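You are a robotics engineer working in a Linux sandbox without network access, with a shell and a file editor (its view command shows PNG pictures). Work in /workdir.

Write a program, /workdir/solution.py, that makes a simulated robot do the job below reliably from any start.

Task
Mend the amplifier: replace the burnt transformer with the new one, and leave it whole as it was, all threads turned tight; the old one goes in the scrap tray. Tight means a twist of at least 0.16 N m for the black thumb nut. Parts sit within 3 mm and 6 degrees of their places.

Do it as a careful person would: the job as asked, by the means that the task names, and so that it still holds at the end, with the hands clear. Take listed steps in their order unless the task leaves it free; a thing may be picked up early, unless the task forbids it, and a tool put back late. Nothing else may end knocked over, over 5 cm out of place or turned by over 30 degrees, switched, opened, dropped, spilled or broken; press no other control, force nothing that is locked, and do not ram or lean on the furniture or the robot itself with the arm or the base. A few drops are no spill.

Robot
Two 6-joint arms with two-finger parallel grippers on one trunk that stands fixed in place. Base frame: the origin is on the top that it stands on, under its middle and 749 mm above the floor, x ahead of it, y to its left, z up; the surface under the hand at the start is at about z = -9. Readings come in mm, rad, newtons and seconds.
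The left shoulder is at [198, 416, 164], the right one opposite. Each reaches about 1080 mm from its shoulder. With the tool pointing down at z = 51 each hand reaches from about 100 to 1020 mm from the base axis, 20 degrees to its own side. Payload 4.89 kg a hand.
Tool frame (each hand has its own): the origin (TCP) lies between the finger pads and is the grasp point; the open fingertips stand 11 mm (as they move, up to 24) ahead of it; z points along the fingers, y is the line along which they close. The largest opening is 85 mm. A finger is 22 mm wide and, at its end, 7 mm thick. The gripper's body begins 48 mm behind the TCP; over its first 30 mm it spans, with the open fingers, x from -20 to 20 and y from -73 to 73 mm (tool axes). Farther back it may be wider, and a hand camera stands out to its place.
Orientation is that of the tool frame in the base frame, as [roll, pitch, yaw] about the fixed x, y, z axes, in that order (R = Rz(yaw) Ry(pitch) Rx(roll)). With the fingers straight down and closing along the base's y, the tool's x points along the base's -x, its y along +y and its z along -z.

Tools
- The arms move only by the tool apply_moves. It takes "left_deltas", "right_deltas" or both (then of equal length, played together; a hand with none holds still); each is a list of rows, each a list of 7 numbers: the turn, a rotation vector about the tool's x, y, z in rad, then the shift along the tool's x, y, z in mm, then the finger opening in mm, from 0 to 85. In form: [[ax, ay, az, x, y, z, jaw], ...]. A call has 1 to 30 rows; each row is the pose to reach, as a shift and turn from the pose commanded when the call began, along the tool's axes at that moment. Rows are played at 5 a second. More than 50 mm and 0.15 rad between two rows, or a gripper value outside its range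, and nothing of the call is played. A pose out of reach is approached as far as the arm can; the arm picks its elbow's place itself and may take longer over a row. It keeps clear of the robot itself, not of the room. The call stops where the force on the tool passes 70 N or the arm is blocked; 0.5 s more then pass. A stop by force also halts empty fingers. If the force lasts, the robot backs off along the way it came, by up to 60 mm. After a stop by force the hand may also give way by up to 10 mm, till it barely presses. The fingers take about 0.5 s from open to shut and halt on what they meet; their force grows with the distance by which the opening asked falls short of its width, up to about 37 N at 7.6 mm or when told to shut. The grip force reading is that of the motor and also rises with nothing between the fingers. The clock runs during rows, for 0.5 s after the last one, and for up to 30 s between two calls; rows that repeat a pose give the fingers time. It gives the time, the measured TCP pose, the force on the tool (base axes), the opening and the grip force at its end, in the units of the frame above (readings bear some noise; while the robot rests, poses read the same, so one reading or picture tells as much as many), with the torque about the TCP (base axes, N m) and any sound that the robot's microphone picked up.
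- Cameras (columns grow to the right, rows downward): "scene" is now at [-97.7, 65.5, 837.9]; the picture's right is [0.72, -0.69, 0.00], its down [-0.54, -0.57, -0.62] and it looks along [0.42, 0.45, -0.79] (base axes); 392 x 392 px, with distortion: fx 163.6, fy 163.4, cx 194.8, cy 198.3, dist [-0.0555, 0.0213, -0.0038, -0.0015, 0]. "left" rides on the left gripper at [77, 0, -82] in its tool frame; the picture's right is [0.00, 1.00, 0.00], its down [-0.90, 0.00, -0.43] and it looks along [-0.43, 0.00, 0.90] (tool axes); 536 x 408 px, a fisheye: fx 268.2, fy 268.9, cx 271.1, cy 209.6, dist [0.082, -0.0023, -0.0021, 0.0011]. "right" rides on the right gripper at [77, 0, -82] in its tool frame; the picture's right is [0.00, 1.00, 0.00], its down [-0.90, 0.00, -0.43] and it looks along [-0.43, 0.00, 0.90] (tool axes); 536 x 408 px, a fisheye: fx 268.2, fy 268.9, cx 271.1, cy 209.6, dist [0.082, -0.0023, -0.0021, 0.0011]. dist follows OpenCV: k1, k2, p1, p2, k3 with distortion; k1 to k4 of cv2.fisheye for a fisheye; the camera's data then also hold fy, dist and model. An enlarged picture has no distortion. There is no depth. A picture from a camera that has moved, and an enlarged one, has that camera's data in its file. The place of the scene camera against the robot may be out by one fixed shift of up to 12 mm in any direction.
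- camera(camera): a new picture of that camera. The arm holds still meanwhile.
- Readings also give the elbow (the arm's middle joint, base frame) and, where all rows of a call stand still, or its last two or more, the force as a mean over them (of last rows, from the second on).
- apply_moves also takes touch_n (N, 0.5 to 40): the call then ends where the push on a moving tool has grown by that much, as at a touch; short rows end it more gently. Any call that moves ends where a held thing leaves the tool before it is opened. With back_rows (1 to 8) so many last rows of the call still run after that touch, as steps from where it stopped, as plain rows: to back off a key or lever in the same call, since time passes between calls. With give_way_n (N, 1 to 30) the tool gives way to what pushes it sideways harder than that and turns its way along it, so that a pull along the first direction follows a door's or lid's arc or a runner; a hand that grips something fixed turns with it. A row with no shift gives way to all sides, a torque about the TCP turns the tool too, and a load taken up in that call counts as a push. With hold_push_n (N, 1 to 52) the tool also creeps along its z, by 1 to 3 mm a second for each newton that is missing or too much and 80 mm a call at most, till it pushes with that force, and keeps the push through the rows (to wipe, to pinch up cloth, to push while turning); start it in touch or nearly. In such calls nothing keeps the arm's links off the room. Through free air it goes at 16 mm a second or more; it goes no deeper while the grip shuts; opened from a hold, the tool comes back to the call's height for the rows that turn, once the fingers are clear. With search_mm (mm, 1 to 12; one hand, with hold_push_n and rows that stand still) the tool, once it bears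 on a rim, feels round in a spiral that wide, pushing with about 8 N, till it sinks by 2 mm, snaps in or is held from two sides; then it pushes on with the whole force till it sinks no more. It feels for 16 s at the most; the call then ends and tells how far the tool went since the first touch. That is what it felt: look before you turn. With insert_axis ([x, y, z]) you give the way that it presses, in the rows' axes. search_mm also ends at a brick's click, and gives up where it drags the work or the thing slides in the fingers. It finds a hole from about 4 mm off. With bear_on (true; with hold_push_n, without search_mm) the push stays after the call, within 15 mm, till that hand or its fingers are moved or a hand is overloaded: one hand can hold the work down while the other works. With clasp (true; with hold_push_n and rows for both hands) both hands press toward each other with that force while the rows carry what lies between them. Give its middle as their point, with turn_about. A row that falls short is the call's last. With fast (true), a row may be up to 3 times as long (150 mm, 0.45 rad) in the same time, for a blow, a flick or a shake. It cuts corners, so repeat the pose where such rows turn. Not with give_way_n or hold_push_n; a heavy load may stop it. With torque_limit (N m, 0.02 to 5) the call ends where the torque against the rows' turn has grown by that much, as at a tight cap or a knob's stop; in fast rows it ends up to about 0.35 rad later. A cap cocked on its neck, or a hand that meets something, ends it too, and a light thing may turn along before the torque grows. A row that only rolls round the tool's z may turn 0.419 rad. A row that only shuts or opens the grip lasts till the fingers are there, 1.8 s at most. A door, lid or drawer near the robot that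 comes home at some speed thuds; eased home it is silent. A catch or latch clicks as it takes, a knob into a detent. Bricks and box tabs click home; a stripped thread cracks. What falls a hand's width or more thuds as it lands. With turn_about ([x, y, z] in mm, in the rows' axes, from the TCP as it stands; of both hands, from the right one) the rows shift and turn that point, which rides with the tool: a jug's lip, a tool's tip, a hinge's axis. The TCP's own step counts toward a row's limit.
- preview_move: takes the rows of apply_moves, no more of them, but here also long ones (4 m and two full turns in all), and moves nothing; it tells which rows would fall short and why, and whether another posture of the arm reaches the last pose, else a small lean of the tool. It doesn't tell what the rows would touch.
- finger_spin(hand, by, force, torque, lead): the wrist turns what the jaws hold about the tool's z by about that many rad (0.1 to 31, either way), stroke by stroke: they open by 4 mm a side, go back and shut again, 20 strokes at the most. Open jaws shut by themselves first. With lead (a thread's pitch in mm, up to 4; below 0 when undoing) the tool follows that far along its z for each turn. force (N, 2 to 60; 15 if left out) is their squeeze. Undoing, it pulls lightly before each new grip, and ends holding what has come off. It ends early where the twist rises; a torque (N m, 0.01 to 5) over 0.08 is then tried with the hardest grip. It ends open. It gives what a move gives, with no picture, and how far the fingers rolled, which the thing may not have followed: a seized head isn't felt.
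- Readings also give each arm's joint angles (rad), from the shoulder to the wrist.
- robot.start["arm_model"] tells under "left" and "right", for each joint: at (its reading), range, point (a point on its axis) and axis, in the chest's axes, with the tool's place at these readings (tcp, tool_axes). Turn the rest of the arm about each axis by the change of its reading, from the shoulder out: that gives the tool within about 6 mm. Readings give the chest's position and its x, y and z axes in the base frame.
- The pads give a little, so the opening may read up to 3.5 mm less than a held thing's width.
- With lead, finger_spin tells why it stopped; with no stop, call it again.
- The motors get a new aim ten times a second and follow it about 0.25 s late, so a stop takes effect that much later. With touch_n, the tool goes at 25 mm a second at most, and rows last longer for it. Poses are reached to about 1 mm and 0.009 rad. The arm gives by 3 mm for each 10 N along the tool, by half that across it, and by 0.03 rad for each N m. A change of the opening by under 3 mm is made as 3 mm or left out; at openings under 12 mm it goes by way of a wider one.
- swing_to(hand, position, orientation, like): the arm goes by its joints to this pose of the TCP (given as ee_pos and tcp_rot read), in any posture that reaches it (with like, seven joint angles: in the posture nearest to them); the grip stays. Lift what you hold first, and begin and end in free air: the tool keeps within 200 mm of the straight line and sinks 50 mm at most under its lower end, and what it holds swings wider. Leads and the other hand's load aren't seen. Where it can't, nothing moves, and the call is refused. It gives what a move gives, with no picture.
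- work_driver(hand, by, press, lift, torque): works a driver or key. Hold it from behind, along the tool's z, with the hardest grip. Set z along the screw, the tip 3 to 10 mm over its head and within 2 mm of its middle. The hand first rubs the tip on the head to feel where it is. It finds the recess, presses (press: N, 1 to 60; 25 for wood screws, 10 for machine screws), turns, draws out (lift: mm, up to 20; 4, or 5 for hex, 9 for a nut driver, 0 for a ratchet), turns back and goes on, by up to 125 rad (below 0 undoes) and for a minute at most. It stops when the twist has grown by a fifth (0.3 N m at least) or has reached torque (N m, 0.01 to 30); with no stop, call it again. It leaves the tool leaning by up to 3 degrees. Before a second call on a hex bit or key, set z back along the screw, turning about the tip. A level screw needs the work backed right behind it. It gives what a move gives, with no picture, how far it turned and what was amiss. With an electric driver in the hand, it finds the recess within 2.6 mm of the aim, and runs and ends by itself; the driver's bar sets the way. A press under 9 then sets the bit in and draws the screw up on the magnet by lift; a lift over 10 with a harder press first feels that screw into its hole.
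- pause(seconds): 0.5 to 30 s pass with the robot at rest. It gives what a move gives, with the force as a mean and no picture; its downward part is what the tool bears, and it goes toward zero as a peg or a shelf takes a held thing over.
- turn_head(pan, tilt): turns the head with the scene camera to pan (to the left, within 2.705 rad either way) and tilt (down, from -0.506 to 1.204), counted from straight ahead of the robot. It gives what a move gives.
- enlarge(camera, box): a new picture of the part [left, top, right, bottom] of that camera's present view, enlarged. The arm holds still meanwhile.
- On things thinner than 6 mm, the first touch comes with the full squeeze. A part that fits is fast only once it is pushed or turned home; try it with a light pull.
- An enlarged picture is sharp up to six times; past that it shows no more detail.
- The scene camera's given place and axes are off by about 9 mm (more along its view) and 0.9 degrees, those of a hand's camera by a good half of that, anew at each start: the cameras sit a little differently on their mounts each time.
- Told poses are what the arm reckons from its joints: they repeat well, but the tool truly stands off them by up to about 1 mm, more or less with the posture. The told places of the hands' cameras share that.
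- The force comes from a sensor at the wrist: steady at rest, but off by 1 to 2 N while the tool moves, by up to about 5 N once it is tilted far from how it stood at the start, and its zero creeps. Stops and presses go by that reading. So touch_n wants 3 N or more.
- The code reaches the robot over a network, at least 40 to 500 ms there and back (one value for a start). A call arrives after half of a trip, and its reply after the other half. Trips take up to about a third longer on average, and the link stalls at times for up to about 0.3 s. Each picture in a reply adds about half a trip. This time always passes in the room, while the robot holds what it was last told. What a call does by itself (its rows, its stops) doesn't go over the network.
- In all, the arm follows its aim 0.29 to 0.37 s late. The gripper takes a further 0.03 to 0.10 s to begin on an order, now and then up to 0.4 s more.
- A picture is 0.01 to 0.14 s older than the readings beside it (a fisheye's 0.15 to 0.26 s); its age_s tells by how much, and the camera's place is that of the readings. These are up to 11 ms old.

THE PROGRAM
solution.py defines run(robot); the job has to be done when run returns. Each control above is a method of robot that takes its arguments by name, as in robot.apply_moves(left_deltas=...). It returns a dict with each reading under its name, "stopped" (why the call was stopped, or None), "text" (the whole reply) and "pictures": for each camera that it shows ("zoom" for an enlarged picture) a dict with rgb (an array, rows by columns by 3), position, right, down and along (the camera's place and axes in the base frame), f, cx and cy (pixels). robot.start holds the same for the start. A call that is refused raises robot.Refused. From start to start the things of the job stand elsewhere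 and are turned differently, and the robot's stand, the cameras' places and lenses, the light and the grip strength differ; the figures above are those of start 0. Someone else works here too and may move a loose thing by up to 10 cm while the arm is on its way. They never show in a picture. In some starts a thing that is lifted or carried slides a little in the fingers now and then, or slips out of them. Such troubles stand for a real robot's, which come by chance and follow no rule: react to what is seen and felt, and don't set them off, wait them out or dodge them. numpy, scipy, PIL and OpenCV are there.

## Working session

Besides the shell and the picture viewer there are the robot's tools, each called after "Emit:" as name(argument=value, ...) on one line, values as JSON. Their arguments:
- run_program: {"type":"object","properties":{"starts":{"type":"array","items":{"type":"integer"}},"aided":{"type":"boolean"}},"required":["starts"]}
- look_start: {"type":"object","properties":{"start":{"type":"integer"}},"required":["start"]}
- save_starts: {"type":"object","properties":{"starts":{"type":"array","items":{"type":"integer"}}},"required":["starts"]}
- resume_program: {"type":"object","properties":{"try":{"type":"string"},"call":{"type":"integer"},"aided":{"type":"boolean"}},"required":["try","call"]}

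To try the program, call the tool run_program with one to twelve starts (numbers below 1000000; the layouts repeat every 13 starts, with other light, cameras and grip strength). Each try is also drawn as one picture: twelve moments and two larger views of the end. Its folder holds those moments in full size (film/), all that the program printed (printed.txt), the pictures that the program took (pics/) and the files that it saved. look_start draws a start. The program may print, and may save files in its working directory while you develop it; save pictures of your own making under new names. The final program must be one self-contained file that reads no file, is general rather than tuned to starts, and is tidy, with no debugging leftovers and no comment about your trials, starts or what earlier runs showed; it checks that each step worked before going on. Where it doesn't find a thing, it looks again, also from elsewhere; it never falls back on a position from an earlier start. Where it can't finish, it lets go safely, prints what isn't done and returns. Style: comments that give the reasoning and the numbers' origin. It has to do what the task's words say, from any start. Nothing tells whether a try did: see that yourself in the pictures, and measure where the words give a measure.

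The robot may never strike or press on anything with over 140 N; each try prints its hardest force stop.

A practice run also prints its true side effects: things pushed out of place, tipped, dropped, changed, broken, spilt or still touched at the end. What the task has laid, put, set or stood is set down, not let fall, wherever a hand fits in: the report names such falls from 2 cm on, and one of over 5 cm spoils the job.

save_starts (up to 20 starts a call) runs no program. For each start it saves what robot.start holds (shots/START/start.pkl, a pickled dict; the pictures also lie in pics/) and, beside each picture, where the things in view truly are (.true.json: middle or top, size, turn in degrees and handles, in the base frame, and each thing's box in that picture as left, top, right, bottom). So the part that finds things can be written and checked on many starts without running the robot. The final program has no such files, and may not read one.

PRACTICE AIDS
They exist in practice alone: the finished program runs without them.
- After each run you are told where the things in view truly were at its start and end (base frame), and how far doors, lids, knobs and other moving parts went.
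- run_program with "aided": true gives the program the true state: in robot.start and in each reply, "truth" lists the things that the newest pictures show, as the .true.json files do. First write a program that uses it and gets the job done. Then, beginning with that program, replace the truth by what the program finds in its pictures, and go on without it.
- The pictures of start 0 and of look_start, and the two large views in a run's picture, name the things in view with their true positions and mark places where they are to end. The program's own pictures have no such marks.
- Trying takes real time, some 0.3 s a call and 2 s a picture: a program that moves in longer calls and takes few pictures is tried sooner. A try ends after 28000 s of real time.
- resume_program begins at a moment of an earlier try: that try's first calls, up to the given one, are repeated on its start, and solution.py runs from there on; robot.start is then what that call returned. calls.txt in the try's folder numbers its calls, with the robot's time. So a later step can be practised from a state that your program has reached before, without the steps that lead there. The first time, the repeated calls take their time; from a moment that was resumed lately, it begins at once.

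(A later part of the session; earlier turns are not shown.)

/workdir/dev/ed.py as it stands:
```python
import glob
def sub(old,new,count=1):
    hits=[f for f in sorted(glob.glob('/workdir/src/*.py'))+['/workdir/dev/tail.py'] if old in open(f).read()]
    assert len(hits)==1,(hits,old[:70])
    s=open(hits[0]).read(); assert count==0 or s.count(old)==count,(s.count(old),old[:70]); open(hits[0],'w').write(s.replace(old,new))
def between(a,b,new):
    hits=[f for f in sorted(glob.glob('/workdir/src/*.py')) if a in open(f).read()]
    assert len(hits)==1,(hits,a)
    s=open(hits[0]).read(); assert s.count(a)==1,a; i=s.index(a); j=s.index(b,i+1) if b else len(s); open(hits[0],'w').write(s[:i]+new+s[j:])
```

```bash
cd /workdir && cat src/3_arm.py src/4_scene.py
```

```text
# ---------------------------------------------------------------- the arm

WRIST = 242         # from the TCP back to where the wrist's axes meet, by the arm's model
INNER = 290         # nearer to its own base than about 255 the arm can't hold the tool upright
ROLL_LIMIT = 2.7    # the last joint ends at 3.05 either way


class Arm:
    """Moves of one hand, given as poses in the base frame."""

    def __init__(self, robot, hand):
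        self.robot, self.hand, self.reading, self.jaw = robot, hand, robot.start, 85.0
        model = robot.start["arm_model"][hand]
        self.base = np.array(model["point"][0]) * FLAT
        self.offset = (np.array(model["tcp"]) - model["point"][0]) @ model["axis"][1]

    @property
    def pose(self):
        angles = self.reading[self.hand + "_tcp_rot"]
        return Pose(self.reading[self.hand + "_ee_pos"], Rotation.from_euler("xyz", angles).as_matrix())

    @property
    def opening(self):
        return self.reading[self.hand + "_grip_width"]

    @property
    def force(self):
        return np.array(self.reading[self.hand + "_ft_force"], float)

    def outward(self, point):
        return (point - self.base) * FLAT

    def plane(self, wrist):
        """The bearing of the upright plane in which the arm bends."""
        out = self.outward(wrist)
        return bearing(out) - np.arcsin(np.clip(self.offset / norm(out), -1, 1))

    def unrolled(self, point, axis):
        """The tool's axes at this place and direction with the last joint at zero."""
        x = unit(np.cross(heading(self.plane(point - WRIST * axis) + np.pi / 2), axis))
        return np.column_stack([x, np.cross(axis, x), axis])

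    def wrist_balls(self, pose):
        """Balls (x, y, z, radius) round the wrist's joints and the forearm's end, by the arm's model."""
        axes = self.unrolled(pose.p, pose.axis)
        wrist = pose.p - WRIST * pose.axis
        joint = wrist + 100 * axes[:, 0]
        forearm = joint - self.offset * heading(self.plane(wrist) + np.pi / 2)
        return np.c_[[wrist, joint, forearm], [70, 70, 70]]

    def roll(self, pose):
        return bearing(pose.R[:, 0] @ self.unrolled(pose.p, pose.axis))

    def rolled(self, point, axis, roll):
        return Pose(point, self.unrolled(point, axis) @ turn(roll * UP))

    def path(self, start, goal, step):
        """Poses, a row apart, that never cross the last joint's stop or cut in near the base."""
        rolls = self.roll(start), self.roll(goal)
        radii = norm(self.outward(start.p)), norm(self.outward(goal.p))

        def between(t):
            point = start.p + t * (goal.p - start.p)
            out = self.outward(point)
            point = point + unit(out) * max(0, min(INNER, np.interp(t, (0, 1), radii)) - norm(out))
            return self.rolled(point, unit(start.axis + t * (goal.axis - start.axis)),
                               np.interp(t, (0, 1), rolls))

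        count = 1
        while True:
            poses = [between(t) for t in np.linspace(0, 1, count + 1)]
            longest = max(max(norm(b.p - a.p) / step, Rotation.from_matrix(a.R.T @ b.R).magnitude() / 0.14)
                          for a, b in zip(poses, poses[1:]))
            if longest <= 1 or count > 300:
                return poses[1:]
            count = max(count + 1, int(count * longest))

    def rows(self, poses):
        steps = [self.pose.inverse() * pose for pose in poses]
        rows = [np.r_[Rotation.from_matrix(step.R).as_rotvec(), step.p, self.jaw].tolist() for step in steps]
        return {self.hand + "_deltas": rows}

    def play(self, poses, **options):
        """One call; gives why it stopped, or None."""
        self.reading = self.robot.apply_moves(**self.rows(poses), **options)
        return self.reading["stopped"]

    def move(self, goal, step=40, **options):
        # Calls of 20 rows turn by less than half a circle. Each is planned from where the last one ended.
        for _ in range(len(self.path(self.pose, goal, step)) // 18 + 2):
            poses = self.path(self.pose, goal, step)
            if self.play(poses[:20], **options) or len(poses) <= 20:
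                break
        return self.reading["stopped"]

    def reaches(self, waypoints):
        poses = []
        for start, goal in zip([self.pose, *waypoints], waypoints):
            leg = self.path(start, goal, 50)
            poses += leg[::-(len(leg) // 8 + 1)][::-1]
        return "every row is in reach" in self.robot.preview_move(**self.rows(poses))["text"]

    def grip(self, opening):
        self.jaw = float(np.clip(opening, 0, 85))
        self.play([self.pose] * 3)

    def rest(self):
        """Let the arm come to rest: it trails a move, and a picture is 0.2 s older than its readings."""
        self.reading = self.robot.pause(seconds=0.5)

    def spin(self, **options):
        self.reading = self.robot.finger_spin(hand=self.hand, **options)
        self.jaw = min(self.opening, 85.0)
        return self.reading["stopped"] or ""


# ---------------------------------------------------------------- what is where

HIGH = 310          # the TCP's height for looking round: the leaflet stands under 290 tall
STRAIGHT = 0.44     # the tool's lean at which its camera looks straight down
CELL = 4            # the bench map's grain
TRAY_WALL, TRAY_FLOOR = 25, 4
LOOSE = (3, 3, 3, 0.1, 0.1)     # slack of a fit: for a part that may lie anyhow,
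LEVEL = (3, 3, 0, 0, 0)         # and for a thing that stands flat at a known height


class Unfinished(Exception):
    """The job can't be carried on."""


class Part:
    """One of the loose parts; sizes are at scale 1.

    The jaws read `width` on it. `band` is the height of the middle of its rim, `bite` that
    of the fingertips in a grip, and `level` that of its foot over the seat when built in.
    """

    def __init__(self, name, shape, width, band, bite, level, orange=False):
        self.name, self.shape, self.orange = name, shape, orange
        self.width, self.band, self.bite, self.level = width, band, bite, level
        self.height = shape.rings[:, 1].max()
        self.keyed = len(shape.lines) > 0
        self.pose, self.fallen = None, False

    def either_way_up(self, body):
        """The body and, if the part may have turned over, the same the other way up."""
        over = body.posed(body.pose * Pose(2 * self.band * body.scale * UP, turn([np.pi, 0, 0])))
        return [body, over] if self.fallen else [body]

    def matches(self, view, body):
        """Check by its colours what edges can't tell: which transformer it is, or which side of the disc."""
        eye = body.inward(view.eye)
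        if len(view.edges(body)[0]) < 0.5 * len(body.shape.edges(eye, 1.5)[0]):
            return False    # a mostly hidden body fits any stray edge
        # Seen edge on, its rings fit any straight edge, so the rim's two ends have to show as well.
        if abs(unit(eye)[2]) < 0.5 and view.agreement(body.shaped(Shape(walls=self.shape.walls)), give=0.5) < 0.18:
            return False
        # A tilted face may lie in shade; but then only the part that fell can lie so.
        slope, underside = np.sin(body.pose.tilt), eye[2] < self.band
        face = self.height * (not underside) * UP
        if self.keyed and slope < 0.5:
            # Red against blue, the new winding is 0.8 or more up on its hub, the burnt one 0.3 at most.
            # That is read on its shoulder, since the flat top may glare.
            shoulder, hub = (sample(view.image, view.project(body.outward(ring))) @ [1, 0, -1]
                             for ring in (26 * CIRCLE + abs(face - 2 * UP), 7.5 * CIRCLE + face))
            return (np.percentile(shoulder, 70) - np.median(hub) > 0.5) == self.orange
        if self.shape is DISC and self.fallen and slope < 0.2:
            # Its steel side is as bright as what is round it, its rubber side 0.6 less.
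            shade = sample(view.image, view.project(body.outward(12 * CIRCLE + face)))
            return (np.percentile(view.image, 75) - np.median(shade) > 0.3) == underside
        return True

    def measure(self, body, views):
        """Fit it to two close views. Gives the body, or None."""
        bodies = [triangulate(start, views) for start in self.either_way_up(body)]
        bodies = [body for body in bodies if body.score > SURE and self.matches(views[0], body)]
        # The way up that accounts for more of the picture's edges, beyond what chance gives, is the right one.
        return max(bodies, key=lambda body: (body.score - 0.3) * len(views[0].edges(body)[0]), default=None)


class Scene:
    """The things on the bench as last seen."""

    def __init__(self, base):
        self.base = base
        self.old = Part("burnt transformer", TRANSFORMER, 55.7, 13.5, 3.0, 0)
        self.new = Part("new transformer", TRANSFORMER, 55.7, 13.5, 3.0, 0, orange=True)
        self.disc = Part("clamp disc", DISC, 41.5, 5.7, 1.2, 27.1)
        self.nut = Part("thumb nut", NUT, 24.9, 9.2, 3.0, 35.6)
        self.parts = [self.old, self.new, self.disc, self.nut]
        self.stack = [self.old, self.disc, self.nut]    # what is known to sit on the stud
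        self.scale, self.bench = 1.0, -5.0              # first guesses, till both are measured
        self.seat = self.tray = self.room = self.headroom = self.untouched = None
        self.wide_views = []

    def body(self, part):
        return Body(part.shape, part.pose, self.scale)

    def assembly(self, parts):
        """The chassis with these parts on its stud, each at its own height where that is known."""
        return sum((part.shape.raised(self.seat.inward(part.pose.p)[2] / self.scale if part.pose else part.level)
                    for part in parts), CHASSIS)

    def home(self, part):
        return self.seat + part.level * self.scale * UP

    def move_seat(self, seat, riders):
        """Note a new place of the chassis, and take along the parts that sit on it."""
        for part in riders:
            part.pose = seat * self.seat.inverse() * part.pose
        self.seat = seat

    def on_stud(self, part):
        return norm(self.seat.inward(part.pose.p)[:2]) < 6 and part.pose.tilt < 0.5

    def loose(self, part):
        return [self.body(other) for other in self.parts if other is not part and other.pose]

    def others(self, part):
        """Everything that has been found, but for this part."""
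        chassis = [Body(CHASSIS, self.seat, self.scale)] if self.seat else []
        return self.loose(part) + chassis + [self.tray] * bool(self.tray)

    def tint(self, view, points):
        """Warmth and greenness against the bench's in the same wide view: the colour cast varies.

        Most of what lies in front of the arm is bare bench; once there is a map, it tells where.
        """
        if view.bench_tint is None:
            spots = self.grid()[::3, ::3].reshape(-1, 3)
            spots = spots[self.workable(spots, 450) & view.shows(spots)]
            if self.room is not None and (self.mapped(self.room, spots) > 15).sum() > 50:
                spots = spots[self.mapped(self.room, spots) > 15]
            view.bench_tint = np.median(view.tint(spots), 0) if len(spots) else self.wide_views[0].bench_tint
        return np.moveaxis(view.tint(points) - view.bench_tint, -1, 0)

    def bare(self, view, points):
        warmth, greenness = self.tint(view, points)
        return warmth - greenness < 0.18    # shadows on the bench stay under this, grey things are 0.3 up

    def red(self, view, points):
        warmth, greenness = self.tint(view, points)
        return (warmth > 0.5) & (greenness < -0.22)     # orange and brown are less than 0.2 short of green

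    def grid(self):
        return level_grid(self.base + [250, 0, self.bench], 600, CELL)

    def workable(self, points, reach=750):
        """Which points lie where this job's things can be: before the left arm, clear of its base."""
        out = (points - self.base) * FLAT
        return (out[..., 0] > -60) & (norm(out) > 120) & (norm(out) < reach) & (points[..., 1] > -150)

    def map_bench(self):
        """Map how far each spot is from anything but bare bench, and from anything unknown.

        What is neither bench nor one of the job's things is taken to be tall, as the leaflet is.
        """
        grid = self.grid()
        points = grid.reshape(-1, 3)
        bare, known = np.zeros(grid.shape[:2], bool), norm((grid - self.base) * FLAT) < 220
        for view in self.wide_views:
            bare |= self.bare(view, grid) & view.shown(grid)
            for body in self.others(None):
                known |= body.hides(points, view.eye, 12).reshape(bare.shape)
        bare = cv2.medianBlur(bare.astype(np.uint8), 5)
        low = cv2.medianBlur(bare | known, 11)
        self.room, outside, inside = (CELL * cv2.distanceTransform(area, cv2.DIST_L2, 5)
                                      for area in (bare, low, 1 - low))
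        self.headroom = outside - inside / 2    # over the leaflet's foot there is still room, as it slopes back

    def mapped(self, chart, points):
        cells = (points - self.grid()[0, 0])[..., :2] / CELL
        return sample(chart, np.atleast_2d(cells)).reshape(cells.shape[:-1])

    def open_ground(self, points):
        """Which points are clear of the tall things, so that something can have got there."""
        return self.workable(points) & (self.mapped(self.headroom, points) > 8)

    def clearance(self, balls, part):
        """The least gaps from these balls to known things other than the part, and to unknown things."""
        middles, radii = balls[:, :3], balls[:, 3]
        heights = middles[:, 2] - self.bench
        known = np.min([body.distance(middles) for body in self.others(part)] + [heights + 2], 0)
        unknown = self.mapped(self.headroom, middles) + 0.3 * heights   # the leaflet slopes back that much
        return (known - radii).min(), (unknown - radii).min()

    def free_spots(self, part):
        """Bare spots to park a part at, close by and within upright reach, best first."""
        points = self.grid()[::2, ::2].reshape(-1, 3)
        room = np.min([self.mapped(self.room, points)] + [body.distance(points) for body in self.others(part)], 0)
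        radius = norm((points - self.base) * FLAT)
        cost = (norm(points - part.pose.p) + 10 * np.maximum(0, 45 + part.width / 2 - room)
                + 5 * np.maximum(0, 110 - self.mapped(self.headroom, points))
                + 3 * abs(radius - np.clip(radius, INNER + 30, 520)))
        for _ in range(4):
            spot = points[np.argmin(cost)]
            cost[norm(points - spot) < 70] = np.inf
            yield spot

    def postures(self, part, place):
        """The ways a part may lie at a place: on the bench, in the tray or chassis, or on the stud."""
        levels = [self.bench, self.bench + TRAY_FLOOR, self.seat.p[2] + FLOOR, self.home(part).p[2]]
        return [Body(part.shape, Pose(place).at_height(level), self.scale) for level in levels]

    def toppled(self, part, place, apart):
        """Postures resting on a place, with the part's axis every way, about `apart` from each other."""
        bodies = []
        for tilt in np.linspace(np.pi, 0, 2 * round(np.pi / 2 / apart) + 1):
            for yaw in np.linspace(0, 2 * np.pi, int(2 * np.pi * np.sin(tilt) / apart) + 1, False):
                body = Body(part.shape.round(), Pose(place, turn(tilt * heading(yaw))), self.scale)
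                bodies.append(body.resting(place).shaped(part.shape))
        return bodies

    def identify(self, part, view, place):
        """Fit a part near a place in a view from high up, however it lies."""
        postures = self.postures(part, place) + (self.toppled(part, place, 0.25) if part.fallen else [])
        body = find_round(view, postures, 28, LOOSE, step=max(1, part.width / 30 * part.fallen))
        return body if any(part.matches(view, way) for way in part.either_way_up(body)) else None

    def changes(self, part, view):
        """Places in and round the chassis that look different from how they did at first."""
        step, first, first_seat = 1.5, *self.untouched
        local = level_grid(CHASSIS_MIDDLE, 170, step)
        grid = self.seat.outward(local)
        now, then = view.plan(grid), first.plan(first_seat.outward(local))
        counted = view.shown(grid)
        now -= np.median((now - then)[counted], 0)      # exposure and colour cast differ
        counted &= self.open_ground(grid) & ~self.bare(view, grid)
        for body in [Body(TRANSFORMER, self.seat, self.scale), *self.loose(part)]:
            counted &= ~body.hides(grid.reshape(-1, 3), view.eye, 2).reshape(counted.shape)
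        # Against the neighbouring cells too, so that an edge that has crept a little doesn't count.
        change = np.maximum(now - cv2.dilate(then, None), cv2.erode(then, None) - now).max(2)
        change = cv2.GaussianBlur(np.clip(change / 0.3, 0, 1) * counted, (0, 0), part.width / 4 / step)
        for _ in range(3):
            _, strength, _, cell = cv2.minMaxLoc(change)
            cv2.circle(change, cell, round(0.7 * part.width / step), 0, -1)
            if strength > 0.15:     # the steel disc on the steel floor still gives 0.25
                yield grid[cell[::-1]]

    def is_part(self, part, view, body):
        """Whether a body that fits a wide view's edges could be the part by its colour too."""
        points = body.outward(0.4 * part.width * CIRCLE + part.band * UP)
        warm = np.percentile(self.tint(view, points)[0], 75) > 0.35     # grey is up to 0.3 warmer than the bench
        return self.bare(view, points).mean() < 0.5 and (warm or not part.orange)

    def is_chassis(self, view, body):
        """Whether the grey floor of the chassis lies round a body that fits the seat's edges."""
        points = body.outward(45 * CIRCLE)
        return self.bare(view, points).mean() < 0.3 and self.red(view, points).mean() < 0.3

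    def parked(self, part):
        return part.pose.tilt < 0.1 and abs(part.pose.p[2] - self.bench) < 3

    def seated(self, part):
        """Whether it is in its place, with a margin to the 3 mm and 6 degrees that the task allows."""
        off = self.home(part).inverse() * part.pose
        return norm(off.p) < 2.5 and max(off.tilt, abs(off.yaw) * part.keyed) < 0.08

    def in_tray(self, part):
        half = self.tray.shape.boxes.max((0, 1))
        inside = (abs(self.tray.inward(part.pose.p)[:2]) < half[:2] - 0.45 * part.width).all()
        return inside and abs(np.sin(part.pose.tilt)) < 0.15


def tray_body(middle, yaw, length, width):
    x, y = length / 2, width / 2
    walls = [((-x, -y, 0), (x, y, TRAY_FLOOR)),
             ((-x, -y, 0), (6 - x, y, TRAY_WALL)), ((x - 6, -y, 0), (x, y, TRAY_WALL)),
             ((-x, -y, 0), (x, 6 - y, TRAY_WALL)), ((-x, y - 6, 0), (x, y, TRAY_WALL))]
    return Body(Shape(boxes=walls), Pose(middle, turn(yaw * UP)))
```

```bash
cd /workdir && sed -n 1,400p src/5_job.py
```

```text
# ---------------------------------------------------------------- moving and looking

TOUCH = 4           # N: the least push that tells from the 2 N error of the moving sensor
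SQUEEZE = 9         # the jaws press hardest from 7.6 mm on; no more, so empty jaws can't catch the stud


class Hand:
    """The working hand with its camera and its load."""

    def __init__(self, robot):
        self.robot = robot
        self.arm = Arm(robot, "left")
        self.scene = Scene(self.arm.base)
        # A refused call, or a fit to a picture that shows too little, may also go better at the next go.
        self.mishaps = (Hitch, robot.Refused, ValueError, cv2.error)
        self.mount = np.zeros(6)
        self.held = None        # the part in the fingers,
        self.hold = None        # and its body in the tool frame
        self.blocked = []       # grips at which the fingers met something, since the last one that took
        self.tight = False      # whether the nut was last turned to its torque

    def load(self):
        return [self.hold.posed(self.arm.pose * self.hold.pose)] if self.held else []

    def hang(self, tool):
        """How far hand and load reach below the TCP."""
        opening = max(self.arm.jaw, self.arm.opening * bool(self.held))
        balls = gripper_balls(opening, opening)
        lowest = (tool.outward(balls[:, :3])[:, 2] - balls[:, 3]).min()
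        if self.held:
            lowest = min(lowest, self.hold.posed(tool * self.hold.pose).bounds()[0][2])
        return tool.p[2] - lowest

    def clearance(self, tool, opening, part):
        """The least gaps from hand and wrist, about to close on a part, to known and to unknown things."""
        balls = gripper_balls(opening, part.width * self.scene.scale)
        balls[:, :3] = tool.outward(balls[:, :3])
        return self.scene.clearance(np.concatenate([balls, self.arm.wrist_balls(tool)]), part)

    def check_grip(self):
        if self.held:
            part = self.held
            part.pose = self.arm.pose * self.hold.pose
            if self.arm.opening < self.arm.jaw + SQUEEZE / 2:
                self.held, part.pose, part.fallen = None, part.pose.at_height(self.scene.bench), True
                raise Hitch(f"the {part.name} slipped out of the fingers")

    def move(self, goal, **options):
        stopped = self.arm.move(goal, **options)
        self.check_grip()
        return stopped

    def route(self, goal):
        """Up, across and down: just over the stud and what is on it, or high over tall things."""
        scene, start = self.scene, self.arm.pose
        level = max(start.p[2], goal.p[2])
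        if scene.seat:
            path = [start, *self.arm.path(start, goal, 20)]
            top = max(body.bounds()[1][2] for body in scene.others(self.held))
            level = max(level, top + max(self.hang(pose) for pose in path) + 6)
            gaps = scene.mapped(scene.headroom, np.array([pose.p for pose in path]))
            if gaps.min() < min(gaps[0], gaps[-1], 80) - 15:
                level = HIGH
        return [start.at_height(level), goal.at_height(level), goal]

    def travel(self, goal):
        for waypoint in self.route(goal):
            if norm(waypoint.p - self.arm.pose.p) + 100 * abs(waypoint.R - self.arm.pose.R).max() > 1.5:
                # Far out there may be a wall, so there the hand goes by feel.
                if self.move(waypoint, **{"touch_n": 15} if norm(self.arm.outward(waypoint.p)) > 500 else {}):
                    raise Hitch("the arm was stopped on its way")

    def settle(self, goal):
        """Take out what a long move has left over, which is about 1 mm."""
        for _ in range(3):
            if norm(goal.p - self.arm.pose.p) + 50 * abs(goal.R - self.arm.pose.R).max() > 0.4:
                self.move(goal, step=10)

    def view(self, picture, before):
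        tool = self.arm.pose
        return View(picture, tool, self.mount, [Body(gripper_shape(self.arm.opening), tool), *before])

    def wide_view(self):
        return self.view(self.robot.camera(camera="left")["pictures"]["left"], self.load())

    def close_view(self, target, radius, before=()):
        """An enlarged picture round a point; `before` are bodies that may hide some of it."""
        self.arm.rest()
        lens = self.robot.start["pictures"]["left"]
        ray = (self.arm.pose * (CAMERA + self.mount[:3])).inward(target)
        angle, spread = np.arctan2(norm(ray[:2]), ray[2]), np.arctan2(radius, norm(ray))
        stretch = lens["dist"][0] * angle ** 2
        size = np.array(lens["rgb"].shape[1::-1])
        middle = lens["f"] * angle * (1 + stretch) * unit(ray[:2]) + [lens["cx"], lens["cy"]]
        middle, half = np.clip(middle, 0, size), lens["f"] * spread * (1 + 3 * stretch)
        box = np.r_[np.maximum(middle - half, 0), np.minimum(middle + half, size)].round().tolist()
        return self.view(self.robot.enlarge(camera="left", box=box)["pictures"]["zoom"], before)

    def vantage(self, point):
        """A pose high enough to be safe anywhere, with the point well in view."""
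        out = self.arm.outward(point)
        return Pose(self.arm.base + unit(out) * np.clip(norm(out) + 35, 260, 400) + HIGH * UP,
                    down(bearing(out), np.interp(norm(out), (365, 480), (STRAIGHT, 0))))

    def overhead(self, point):
        """A low pose with the camera about over the point; near the base the tool has to lean."""
        out = self.arm.outward(point)
        beyond = np.clip(self.scene.mapped(self.scene.headroom, point) - 55, -10, 40)
        return Pose(point + beyond * unit(out) + 65 * UP, down(bearing(out), STRAIGHT * (norm(out) < 330)))

    def sweep(self, radius, bearings):
        views = []
        for angle in np.radians(bearings):
            self.travel(Pose(self.arm.base + radius * heading(angle) + HIGH * UP, down(angle, 0.15)))
            views.append(self.wide_view())
        return views

    def outlooks(self, near):
        """Pictures to seek a thing in: first of where it was, then of all the bench, twice."""
        if near is None:
            yield self.scene.wide_views
        else:
            self.travel(self.vantage(near))
            yield [self.wide_view()]
        yield self.sweep(400, (-60, -30, 0, 30, 60))
        yield self.sweep(INNER, (75, 40, 5, -30, -65))

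    def leads(self, postures, suits, near):
        """Places worth a close look, where a wide view has the edges and colours of a thing."""
        possible = self.scene.workable if near is None else self.scene.open_ground
        for views in self.outlooks(near):
            found = []
            for view in views:
                middle, half = (view.eye, 380) if len(views) > 1 else (near, 250)
                found += [guess for guess in guesses(view, postures(middle), half, 1.5, 6)
                          if possible(guess.pose.p) and suits(view, guess)]
            for _ in range(4):
                if found:
                    place = max(found, key=lambda guess: guess.score).pose.p
                    found = [guess for guess in found if norm((guess.pose.p - place) * FLAT) > 25]
                    yield place

    def high_view(self, place, radius, before=()):
        self.travel(self.vantage(place))
        return self.close_view(place + 10 * UP, radius, [*before, *self.load()])

    def chassis_view(self):
        """All of the chassis from over the stud, where the stack hides nothing."""
        self.travel(self.vantage(self.scene.seat.p))
        return self.close_view(self.scene.seat.outward(CHASSIS_MIDDLE), 165)

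    def part_leads(self, part):
        """Where to seek a part: where it was let go, at what has changed, on the stack, and then anywhere."""
        scene, near = self.scene, part.pose and part.pose.p

        def grounded(place):
            return place * FLAT + (scene.seat.p[2] + FLOOR) * UP

        def postures(place):
            return scene.toppled(part, grounded(place), 0.8) if part.fallen else scene.postures(part, place)[:1]

        if part.fallen:
            yield grounded(near)
            yield from map(grounded, scene.changes(part, self.chassis_view()))
            yield scene.home(part).p
        yield from map(grounded, self.leads(postures, partial(scene.is_part, part), near))

    def find_part(self, part):
        for place in self.part_leads(part):
            view = self.high_view(place, 45 + 0.7 * part.width, self.scene.others(part))
            body = self.scene.identify(part, view, place)
            if body and body.score > SURE and self.inspect(part, body):
                return
        raise Unfinished(f"I can't find the {part.name}")

    def find_chassis(self, postures, near, rescale=0.0):
        """The best fit of the chassis in one of its `postures` at some place, or None."""
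        for place in self.leads(postures, self.scene.is_chassis, near):
            view = self.high_view(place, 90)
            body = find_turn(find_round(view, postures(place), 25, LEVEL, rescale), [view], LEVEL, rescale)
            if body.score > SURE:
                return body
        return None

    def find_tray(self, near=None):
        """Find the one big red patch, and measure its outline from above."""
        scene = self.scene

        def patch(views):
            grid = scene.grid() + TRAY_WALL * UP
            red = np.any([scene.red(view, grid) & view.shown(grid) for view in views], 0)
            blobs, _ = cv2.findContours(cv2.medianBlur(red.astype(np.uint8), 5), cv2.RETR_EXTERNAL,
                                        cv2.CHAIN_APPROX_SIMPLE)
            for blob in sorted(blobs, key=cv2.contourArea, reverse=True):
                cell, sides, degrees = cv2.minAreaRect(blob)
                middle, sides = scene.grid()[0, 0] + CELL * np.r_[cell, 0], CELL * (np.array(sides) + 1)
                if 95 < sides.min() and sides.max() < 210 and scene.workable(middle):   # it is about 150 by 130
                    return tray_body(middle, np.radians(degrees), *sides)
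            return None

        for views in self.outlooks(near):
            rough = patch(views)
            if rough:
                self.travel(self.vantage(rough.pose.p))
                scene.tray = patch([self.wide_view()]) or rough
                return
        raise Unfinished("I can't find the scrap tray")

    def tray_below(self):
        """Look whether the tray still lies under the hand."""
        scene, view = self.scene, self.wide_view()
        grid = level_grid(scene.tray.pose.p + TRAY_WALL * UP, 110, CELL)
        inside = (abs(scene.tray.inward(grid))[..., :2] < scene.tray.shape.boxes.max((0, 1))[:2] - 12).all(2)
        inside &= view.shown(grid)
        return (scene.bare(view, grid) & inside).sum() < 0.04 * inside.sum()

    def measure_stack(self, stack):
        """Measure the camera's mount, the parts' scale and the seat on the untouched stack."""
        scene, arm = self.scene, self.arm
        top = stack.outward((scene.nut.level + scene.nut.height) * UP)
        out = unit(arm.outward(top))
        # One leaning view tells the camera's depth on its mount, rolled ones its shift across.
        poses = [Pose(top + 35 * out + 125 * UP, down(bearing(out), STRAIGHT))]
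        for roll, beyond, aside, over in ((0, 70, 0, 70), (2.1, 10, 45, 70), (0, 0, 0, 45),
                                          (-2.1, 10, -45, 70), (0, 0, 0, 80)):
            poses.append(arm.rolled(top + beyond * out + aside * np.cross(UP, out) + over * UP, -UP, roll))
        views = []
        for pose in poses:
            self.travel(pose)
            views.append(self.close_view(top - 25 * UP, 75))
        stack, nut = calibrate(views, stack.shaped(scene.assembly(scene.stack[:2])), scene.nut.level + 0.7)

        # A touch on the nut ties the camera's heights to those of the fingertips.
        touch = arm.rolled(nut.outward(scene.nut.height * UP) + fingertip(0) * UP, -UP, 0)
        arm.grip(0)
        self.move(touch + 8 * UP)
        felt = self.move(touch + -4 * UP, step=1, touch_n=TOUCH)
        error = arm.pose.p[2] - touch.p[2]
        self.move(touch + 15 * UP)
        arm.grip(85)
        if not felt or abs(error) > 3.5:
            raise Hitch("the nut isn't where it was seen")
        self.mount[2] -= error
        scene.scale, scene.seat = stack.scale, stack.pose + error * UP
        scene.bench = scene.seat.p[2] + FEET * scene.scale
        scene.old.pose, scene.disc.pose = scene.home(scene.old), scene.home(scene.disc)
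        scene.nut.pose = nut.pose + error * UP

    def locate_chassis(self, pose=None):
        """Look at the seat and what is on it, from the given pose or from overhead.

        Tells if it was there. If not, it is sought, and then wants another such look.
        """
        scene, last = self.scene, self.scene.seat
        riders = [part for part in scene.parts if part is not self.held and not part.fallen and scene.on_stud(part)]

        def postures(place):
            return [Body(scene.assembly(riders), Pose(place, last.R).at_height(last.p[2]), scene.scale)]

        self.travel(pose or self.overhead(last.p + STUD_TIP * UP))
        view = self.close_view(last.outward(np.array([15, 0, 15])), 70, self.load())
        body = find_turn(find_round(view, postures(last.p), 12, LEVEL), [view], LEVEL)
        stayed = body.score > SURE
        body = body if stayed else self.find_chassis(postures, last.p)
        if body:
            scene.move_seat(body.pose, riders)
        return stayed

    def refit_seat(self, view, part):
        """If this body of a part sits on the stud, correct the seat by the same view."""
        scene = self.scene
        view.blockers[1:] = [part]
        seat = Pose(part.pose.p, scene.seat.R).at_height(scene.seat.p[2])
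        body = find_turn(Body(scene.assembly(scene.stack), seat, scene.scale), [view], (1, 1, 0, 0, 0), within=21)
        if body.score > SURE:
            scene.move_seat(body.pose, scene.stack)

    def inspect(self, part, guess):
        """Measure a part from two close views. Tells if it was about where the guess has it."""
        scene = self.scene
        middle = guess.outward(part.height / 2 * UP)
        out = self.arm.outward(middle)

        def look(pose):
            self.travel(self.raised_clear(pose, part))
            return self.close_view(middle, 30 + 0.7 * part.width, scene.others(part))

        pose = self.overhead(middle * FLAT + max(guess.bounds()[1][2], scene.bench + 45 * part.fallen) * UP)
        first = look(pose)
        heights = range(-24, 25, 6) if part.fallen else [0]     # a view from high up tells the height poorly
        postures = [guess.posed(guess.pose + z * UP) for z in heights] + scene.postures(part, middle)
        body = find_round(first, postures, 15, LOOSE)
        if body.score < SURE:
            return False
        second = look(Pose(pose.p - 40 * unit(out) - 15 * UP, down(bearing(out), 0.25 * (norm(out) < INNER))))
        body = part.measure(body, [first, second])
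        if body is None or not -4 < body.bounds()[0][2] - scene.bench < 65:
            return False
        part.pose, part.fallen = body.pose, body.pose.tilt > 0.3
        if norm((part.pose.p - scene.seat.p) * FLAT) < 25 and not part.fallen:
            self.refit_seat(first, body)
        return True

    def raised_clear(self, pose, part):
        """The pose, or the nearest one above it where the open hand is clear of everything known."""
        while self.clearance(pose, 85, part)[0] < 5:
            pose = pose + 5 * UP
        return pose

    def locate(self, part):
        """Find how a part lies now."""
        scene = self.scene
        if part in scene.stack:
            if not (self.locate_chassis() or self.locate_chassis()):
                raise Unfinished("I can't find the amplifier")
        elif not self.inspect(part, scene.body(part)):
            # One that was left on the stud has most likely been moved with the whole amplifier.
            self.locate_chassis()
            if part.fallen or not scene.on_stud(part) or not self.inspect(part, scene.body(part)):
                part.fallen = True
                self.find_part(part)

    def check_hold(self, view=None):
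        """Look whether the part has slid or swung in the fingers. Tells if it could be made out."""
        (body,), part = self.load(), self.held
        pivot, hinge = body.outward(part.band * UP), self.arm.pose.R[:, 1]
        view = view or self.close_view(pivot, 10 + 0.9 * part.width)
        score = view.agreement(body)
        # First a little, then as far as it can go: a transformer may swing till its plug hangs down.
        for step, swings in (0.7, 0.1 * np.arange(-3, 4)), (1.4, 0.15 * np.arange(-11, 12)):
            if score < max(0.85 * self.hold.score, SURE):
                postures = [body.posed(Pose(pivot + drop * UP, turn(swing * hinge)) * (body.pose + -pivot))
                            for drop in 2 * step * np.arange(-6, 5) for swing in swings]
                best = best_fit([body, *guesses(view, postures, 15 * step, step, 1)[:4]], [view],
                                (*LOOSE, 0.1 * part.keyed), reach=1 + 1.5 * step)
                if best.score > max(score + 0.05, 0.8 * SURE):
                    self.hold, score = best.posed(self.arm.pose.inverse() * best.pose), best.score
        self.check_grip()
        return score > 0.8 * SURE


# ---------------------------------------------------------------- the job

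TIGHT = 0.24        # N m: half as much again as the 0.16 asked for, to cover the sensor's error
TRIES = 10
LEANS = (-0.6, 0.9)     # well short of where the camera or the wrist would meet the bench


class Job(Hand):
    """The steps of the repair."""

    def choose(self, part, options):
        """Of (cost, tool poses, result) the cheapest whose poses are within reach.

        Tight spots cost more but aren't ruled out, since the hand goes into them by feel.
        """
        ranked = []
        for cost, poses, result in options:
            roll = max(abs(self.arm.roll(pose)) for pose in poses)
            known, unknown = np.min([self.clearance(pose, self.gape(part), part) for pose in poses], 0)
            if roll < ROLL_LIMIT and known > -12:
                cost += 0.1 * roll ** 2 + max(0, 3 - known) + 4 * max(0, -known)
                cost += 0.2 * max(0, 10 - unknown) + max(0, -10 - unknown)
                cost += 10 * sum(norm(poses[0].p - pose.p) < 6 and abs(poses[0].R[:, 1] @ pose.R[:, 1]) > 0.9
                                 for pose in self.blocked)
                ranked.append((cost, poses, result))
        for _, poses, result in sorted(ranked, key=lambda option: option[0])[:60]:
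            if all(self.arm.reaches(self.route(pose)) for pose in poses):
                return result
        return None

    def gape(self, part):
        """The jaws' opening round a part: 5 mm a side, several times the error of its place."""
        return part.width * self.scene.scale + 10

    def grasps(self, part):
        """Ways to take a part by its rim: a cost, the angle from the plug to the camera, the
        tool's lean from the part's axis, and the tool's pose in the part's frame."""
        body = self.scene.body(part)
        middle, up, toppled = part.band * body.scale * UP, UP @ part.pose.R, int(part.pose.tilt > 0.3)
        lowest = body.shaped(part.shape.round()).bounds()[0][2]
        deepest = min(part.pose.outward(middle)[2] - lowest - part.bite, 13)
        # A toppled part has only one level diameter.
        for spin in wrap(bearing(up) * toppled + np.arange(16) * np.pi / 8):
            plumb = np.arctan2(-up @ heading(spin), up[2]) * toppled
            over_plug = part.keyed and abs(np.sin(spin)) > 0.75
            for slant in (0, 0.25, STRAIGHT, 0.6) + (-0.3, *LEANS) * toppled:
                axes, side = down(spin + np.pi, plumb + slant), -np.copysign(11, slant)
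                # Where room is short, a transformer may be taken shallow and the others off centre.
                if part.keyed:
                    ways = [(0, 0, deepest)] * (not over_plug) + [(4, 0, -2)] * (not over_plug or not slant)
                else:
                    ways = [(0, 0, deepest)] + [(4, -7, deepest), (4, 7, deepest)] * (not slant)
                for cost, aside, depth in ways:
                    # The finger's lower corner is put at that depth; at a slant of 0.8 it is right under the middle.
                    corner = middle + down(spin + np.pi, plumb) @ [aside + side * (1 - abs(slant) / 0.8), 0, depth]
                    tcp = corner - axes @ [side, 0, fingertip(part.width * body.scale)]
                    yield cost, spin, wrap(plumb + slant), Pose(tcp, axes)

    def reach_round(self, part, grasp):
```

```bash
cd /workdir && sed -n 401,760p src/5_job.py
```

```text
        """Bring the open fingers down beside the part, after a last look from just above."""
        scene, body = self.scene, self.scene.body(part)
        if grasp is None:
            raise Unfinished(f"I can't get the fingers round the {part.name}")
        low, high = body.bounds()
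        self.travel(self.raised_clear(part.pose * grasp + (high - low + 8) * UP, part))
        view = self.close_view(body.outward(part.band * UP), 12 + 0.9 * part.width, scene.others(part))
        body, = fit([body], [view], (3, 3, 3 * (part.pose.tilt > 0.3), 0, 0, 0.05 * part.keyed))
        if body.score < 0.8 * SURE:
            raise Hitch(f"the {part.name} is no longer where it was")
        part.pose = body.pose
        self.arm.grip(self.gape(part))
        self.move(part.pose * grasp, step=5, touch_n=2 * TOUCH)
        if norm(self.arm.pose.p - (part.pose * grasp).p) > 2.5:
            self.blocked.append(part.pose * grasp)
            raise Hitch(f"the fingers didn't get down beside the {part.name}")
        self.settle(part.pose * grasp)

    def take(self, part):
        """Close on the part, and note how it sits in the fingers."""
        scene = self.scene
        width = part.width * scene.scale
        self.arm.grip(width - SQUEEZE)
        if abs(self.arm.opening - width) > 4:
            raise Hitch(f"the fingers didn't close on the {part.name}")
        body = scene.body(part)
        view = self.close_view(body.outward(part.band * UP), 10 + 0.9 * part.width)
        # Its height is known now, so its size in this picture is the yardstick for later slides.
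        body, = fit([body], [view], (*LEVEL, 0.05 * part.keyed), rescale=0.02 * (part.pose.tilt < 0.1))
        self.held, self.hold, self.blocked = part, body.posed(self.arm.pose.inverse() * body.pose), []
        scene.stack = [other for other in scene.stack if other is not part]

    def lift(self):
        """Lift the part clear of the stud or of what is round it, minding the pull."""
        scene, part, start = self.scene, self.held, self.held.pose
        rise = scene.seat.p[2] + STUD_TIP * scene.scale + 4 - self.load()[0].bounds()[0][2]
        # A transformer weighs under 5 N, and a pull of 7 N more would begin to lift the chassis.
        if rise > 1 and self.move(self.arm.pose + rise * UP, step=5, touch_n=7 + 5 * part.keyed):
            self.set_down(start)
            raise Hitch(f"the {part.name} doesn't come free")

    def pick(self, part, grasp):
        self.reach_round(part, grasp)
        self.take(part)
        self.lift()

    def tool_for(self, pose):
        return pose * self.hold.pose.inverse()

    def lower(self, pose, force=TOUCH):
        """Lower the held part till it touches; gives how far over `pose` that was."""
        goal = self.tool_for(pose)
        if self.arm.pose.p[2] < goal.p[2] + 5 or not self.move(goal + 3 * UP, step=3, touch_n=force):
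            self.move(goal + -6 * UP, step=1, touch_n=force)
        return self.arm.pose.p[2] - goal.p[2]

    def release(self):
        """Open a little, rise clear of the part, and open fully with the next move."""
        self.held = None
        if self.arm.opening > self.arm.jaw + 1.5:
            self.arm.grip(self.arm.opening + 12)
        self.move(self.arm.pose + 45 * UP, step=20)
        self.arm.jaw = 85.0

    def set_down(self, pose):
        """Lower the held part till it rests, and let go."""
        surface = self.hold.posed(pose).bounds()[0][2]
        # An early touch may be false, or come from a part that has slid, or from something in the way.
        if abs(self.lower(pose)) > 4.5 and abs(self.lower(pose, 2 * TOUCH)) > 4.5 and self.check_hold():
            if abs(self.load()[0].bounds()[0][2] - surface) > 4.5:
                raise Hitch(f"the {self.held.name} didn't come to rest where it should")
        self.held.fallen |= self.held.pose.tilt > 0.3
        self.release()

    def stances(self, spot):
        """Options to stand the held part on a spot, turned any way and as upright as the hand can lean for."""
        upright = np.arctan2(self.hold.pose.axis[0], -self.hold.pose.axis[2])
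        for lean in np.clip(upright, *LEANS), -0.3, 0, STRAIGHT, 0.8:
            for yaw in np.arange(24) * np.pi / 12:
                tool = Pose(spot, down(yaw, lean))
                low, high = self.hold.posed(tool * self.hold.pose).bounds()
                tool += (spot - (low + high) / 2) * FLAT + self.hang(tool) * UP
                yield 20 * (tool * self.hold.pose).tilt, [tool], tool * self.hold.pose

    def bring_over(self, spot):
        """Carry the held part over a spot; gives the pose to set it down in, or None."""
        for _ in range(3):
            pose = self.choose(self.held, self.stances(spot))
            if pose is None:
                break
            self.travel(self.tool_for(pose) + 70 * UP)
            self.check_hold()
            if (pose.inverse() * self.held.pose).tilt < 0.15:
                return pose
        return None

    def park(self):
        """Set the held part down on a spot that is seen to be bare."""
        scene, part = self.scene, self.held
        for spot in scene.free_spots(part):
            pose = self.bring_over(spot)
            if pose:
                view, grid = self.wide_view(), level_grid(spot, part.width / 2 + 12, 2)
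                if (view.shown(grid) & ~scene.bare(view, grid)).mean() < 0.04:
                    self.set_down(pose)
                    return
        raise Unfinished(f"there is no free spot for the {part.name}")

    def easy_grasp(self, part):
        """The grip that is nearest to the part's axis, which lets a toppled part be stood up most."""
        options = ((cost + 2 * abs(lean) + 4 * abs(lean - np.clip(lean, *LEANS)), [part.pose * grasp], grasp)
                   for cost, _, lean, grasp in self.grasps(part))
        return self.choose(part, options)

    def plumb_grasps(self, part):
        """Options to take a part along its axis, by its middle."""
        return [(0, [part.pose * grasp], grasp) for cost, _, lean, grasp in self.grasps(part) if not cost and not lean]

    def turning_grasp(self, nut):
        nut.pose = nut.pose.levelled()
        return self.choose(nut, self.plumb_grasps(nut))

    def clear_away(self, part):
        """Take a part off the stud, or from where it lies, and park it."""
        if part is self.scene.nut and self.scene.on_stud(part):
            self.unscrew()
        else:
            self.pick(part, self.easy_grasp(part))
        self.park()

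    def spin_nut(self, grasp, way):
        """One go of turning the nut on (1) or off (-1) its thread, whose pitch is 1 mm."""
        stopped = self.arm.spin(by=31 * way, lead=way, force=15 if way > 0 else 30,
                                torque=TIGHT if way > 0 else 2 * TIGHT)
        self.scene.nut.pose = Pose((self.arm.pose * grasp.inverse()).p)
        return stopped

    def unscrew(self):
        scene, nut = self.scene, self.scene.nut
        self.tight = False
        # The fingers are centred anew for each go; off centre they would walk the chassis along.
        for _ in range(5):
            grasp = self.turning_grasp(nut)
            self.reach_round(nut, grasp)
            scene.stack = [part for part in scene.stack if part is not nut]
            if self.spin_nut(grasp, -1):    # it has come off, or has stopped at the thread's end
                self.take(nut)
                self.lift()
                return
            self.release()
        raise Hitch("the nut didn't come off")

    def scrap(self, part):
        """Set the part down in the tray. With a leaning grip the arm reaches a tray close to its base too."""
        self.find_tray(self.scene.tray.pose.p)
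        options = ((cost + abs(spin) + 4 * abs(lean - STRAIGHT), [part.pose * grasp], grasp)
                   for cost, spin, lean, grasp in self.grasps(part))
        self.pick(part, self.choose(part, options))
        pose = self.bring_over(self.scene.tray.pose.p + TRAY_FLOOR * UP)
        if not (pose and self.tray_below()):
            raise Hitch("the tray has moved or can't be reached with this grip")
        self.set_down(pose)

    def build_in(self, part):
        """Put a part on the stud. If no grip suits both places, stand it somewhere handier first."""
        scene = self.scene
        home = scene.home(part)
        if part.fallen or any(norm(pose.p - part.pose.p) < 40 for pose in self.blocked):
            options = ()
        elif part.keyed:    # the plug toward the camera, so that it is seen with its socket
            options = ((2 * abs(spin) + 4 * lean, [part.pose * grasp, home * grasp], grasp)
                       for cost, spin, lean, grasp in self.grasps(part) if abs(spin) < 1 and not cost)
        else:
            options = self.plumb_grasps(part)
        grasp = self.choose(part, (option for option in options
                                   if self.clearance(option[1][0], self.gape(part), part)[0] > 0))
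        if grasp is None:
            self.clear_away(part)
            return
        self.pick(part, grasp)
        self.over_stud()
        if part is scene.nut:
            self.start_nut()
        else:
            self.slide_on()

    def place_on_stud(self):
        """Where the held part belongs. A round one is turned as suits the wrist."""
        home = self.scene.home(self.held)
        if self.held.keyed:
            return home
        tool = self.arm.rolled(home.p, -UP, 0)
        return Pose(home.p, turn((tool * self.hold.pose).yaw * UP))

    def over_stud(self):
        """Look at the stud from beside it, where the load doesn't hide it, then line up over its tip."""
        scene = self.scene
        over = (STUD_TIP - self.held.level) * scene.scale
        for _ in range(3):
            tool = self.tool_for(self.place_on_stud()) + (over + 10) * UP
            aside = max((side * tool.R[:, 1] for side in (-45, 45)),
                        key=lambda shift: -abs(norm(self.arm.outward(tool.p + shift)) - 380))
            if self.locate_chassis(tool + (aside + 15 * tool.R[:, 0]) * FLAT):
                if not self.check_hold() or self.held.pose.tilt > 0.2:
                    raise Hitch(f"the {self.held.name} has swung in the fingers")
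                self.move(self.tool_for(self.place_on_stud()) + (over + 8) * UP)
                self.settle(self.tool_for(self.place_on_stud()) + (over + 3) * UP)
                return
        raise Hitch("the stud doesn't show clearly")

    def feel_for_stud(self):
        """Feel round on the stud's tip till the part's hole drops over it."""
        self.arm.play([self.arm.pose] * 2, hold_push_n=6, search_mm=3, insert_axis=(-UP @ self.arm.pose.R).tolist())
        self.check_grip()

    def slide_on(self):
        """Lower a transformer or the disc down the stud, and let go once it is seated."""
        scene, part = self.scene, self.held
        home, over = self.place_on_stud(), (STUD_TIP - part.level) * scene.scale
        if self.move(self.tool_for(home) + (over - 5) * UP, step=1.5, touch_n=10):
            self.feel_for_stud()
        for attempt in range(3):
            if part.keyed:
                # Halt with the plug just over the socket's rim and line the two up in one picture.
                self.move(self.tool_for(home) + 11 * UP, step=5, touch_n=2 * TOUCH)
                view = self.close_view(home.outward(np.array([20, 0, 20])), 62)
                self.check_hold(view)
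                load, = fit(self.load(), [view], (1, 1, 0, 0, 0, 0.03))
                self.hold.pose = self.arm.pose.inverse() * load.pose
                self.refit_seat(view, load)
                home = self.place_on_stud()
                self.settle(self.tool_for(home) + 11 * UP)
            self.lower(home, TOUCH + 2 * attempt)
            self.check_hold()
            if scene.seated(part):
                break
        self.release()

    def start_nut(self):
        """Stand the nut on the stud's tip and give it its first turns."""
        nut = self.held
        self.lower(self.place_on_stud() + (STUD_TIP - nut.level - 1) * UP, 1.5 * TOUCH)
        self.held = None
        self.tight = "torque asked for" in self.spin_nut(self.hold.pose.inverse(), 1)
        self.release()

    def tighten(self):
        """Turn the nut on till the wrist feels the torque."""
        # The stud has six turns of thread to go through, and a call makes two or three.
        for _ in range(4):
            grasp = self.turning_grasp(self.scene.nut)
            self.reach_round(self.scene.nut, grasp)
            self.tight = "torque asked for" in self.spin_nut(grasp, 1)
            self.release()
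            if self.tight:
                return True
        return False

    def screw_on(self, nut):
        """A nut that jams above its seat, or never comes tight, is taken off to be started anew."""
        if not self.scene.on_stud(nut):
            self.build_in(nut)
        elif self.tight or nut.pose.tilt > 0.15 or not self.tighten():
            self.clear_away(nut)

    def let_go(self):
        """Get back to an empty, open hand in free air."""
        if self.held:
            self.lift()
            self.park()
        else:
            self.release()

    def achieve(self, part, done, action):
        """Act till a fresh look shows the part as it should be."""
        why = "it didn't end up in its place"
        for attempt in range(TRIES + 1):
            try:
                if self.held or self.arm.jaw < 85:
                    self.let_go()
                self.locate(part)
                if done(part):
                    return
                if attempt < TRIES:
                    action(part)
            except self.mishaps as mishap:
                why = mishap
        raise Unfinished(f"{TRIES} goes at the {part.name} failed: {why}")

    def find_things(self):
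        scene = self.scene
        # The right hand waits high up by its own base, clear of the left arm and of the room.
        other = Arm(self.robot, "right")
        other.move(other.pose.at_height(max(other.pose.p[2], HIGH + 30)))
        other.move(Pose(other.base + INNER * heading(0.7) + (HIGH + 30) * UP, other.pose.R))
        scene.wide_views = self.sweep(340, (55, 18, -18, -55))
        shape = scene.assembly(scene.stack)

        def sizes(place):
            return [Body(shape, Pose(place).at_height(scene.bench - FEET), scale) for scale in (0.93, 0.99, 1.05, 1.11)]

        stack = None
        for attempt in range(3):
            stack = self.find_chassis(sizes, stack and stack.pose.p, rescale=0.05)
            if stack is None:
                raise Unfinished("I can't find the amplifier")
            try:
                self.measure_stack(stack)
                break
            except Hitch:
                self.mount[:] = 0
                if attempt == 2:
                    raise
        scene.map_bench()
        scene.untouched = self.chassis_view(), scene.seat
        self.find_part(scene.new)
        self.find_tray()
        scene.map_bench()

    def fit_part(self, part):
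        self.achieve(part, self.scene.seated, self.build_in)
        self.scene.stack.append(part)

    def fit_nut(self):
        self.achieve(self.scene.nut, lambda nut: self.tight and self.scene.seated(nut), self.screw_on)

    def steps(self):
        scene = self.scene
        return [("finding the things", self.find_things),
                ("taking off the nut", lambda: self.achieve(scene.nut, scene.parked, self.clear_away)),
                ("taking off the disc", lambda: self.achieve(scene.disc, scene.parked, self.clear_away)),
                ("scrapping the burnt transformer", lambda: self.achieve(scene.old, scene.in_tray, self.scrap)),
                ("fitting the new transformer", lambda: self.fit_part(scene.new)),
                ("putting the disc back", lambda: self.fit_part(scene.disc)),
                ("tightening the nut", self.fit_nut),
                ("a last look at the tray", lambda: self.achieve(scene.old, scene.in_tray, self.scrap))]

    def withdraw(self):
        """Put down whatever is still held, at worst right where it is, and lift the hand clear."""
        try:
            self.let_go()
        except (Unfinished, *self.mishaps):
            if self.held:
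                self.arm.move(self.arm.pose.at_height(self.scene.bench), step=4, touch_n=TOUCH)
            self.release()
        self.arm.move(self.arm.pose.at_height(max(self.arm.pose.p[2], 200)))


def run(robot):
    job = Job(robot)
    steps = job.steps()
    try:
        while steps:
            steps[0][1]()
            steps.pop(0)
        print("The amplifier is mended and the burnt transformer is in the scrap tray.")
    except (Unfinished, *job.mishaps) as trouble:
        print(f"Stopped: {trouble}. Not done: {', '.join(name for name, _ in steps)}.")
    finally:
        job.withdraw()
```

```bash
cd /workdir && ./py - <<'E'
from ed import *
sub("the new winding is 0.8 or more up on its hub, the burnt one 0.3 at most.", "the new winding is 0.7 or more up on its hub, the burnt one 0.25 at most.")
E
./py dev/lint.py; ./build final; grep -n "truth\|open(\|imwrite\|print(" solution.py; cp -r src /tmp/src_034
```

```text
undefined names {}
undefined attrs {}
unused defs ['run']
unused globals []
long lines []
1702 solution.py
1698:        print("The amplifier is mended and the burnt transformer is in the scrap tray.")
1700:        print(f"Stopped: {trouble}. Not done: {', '.join(name for name, _ in steps)}.")
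```

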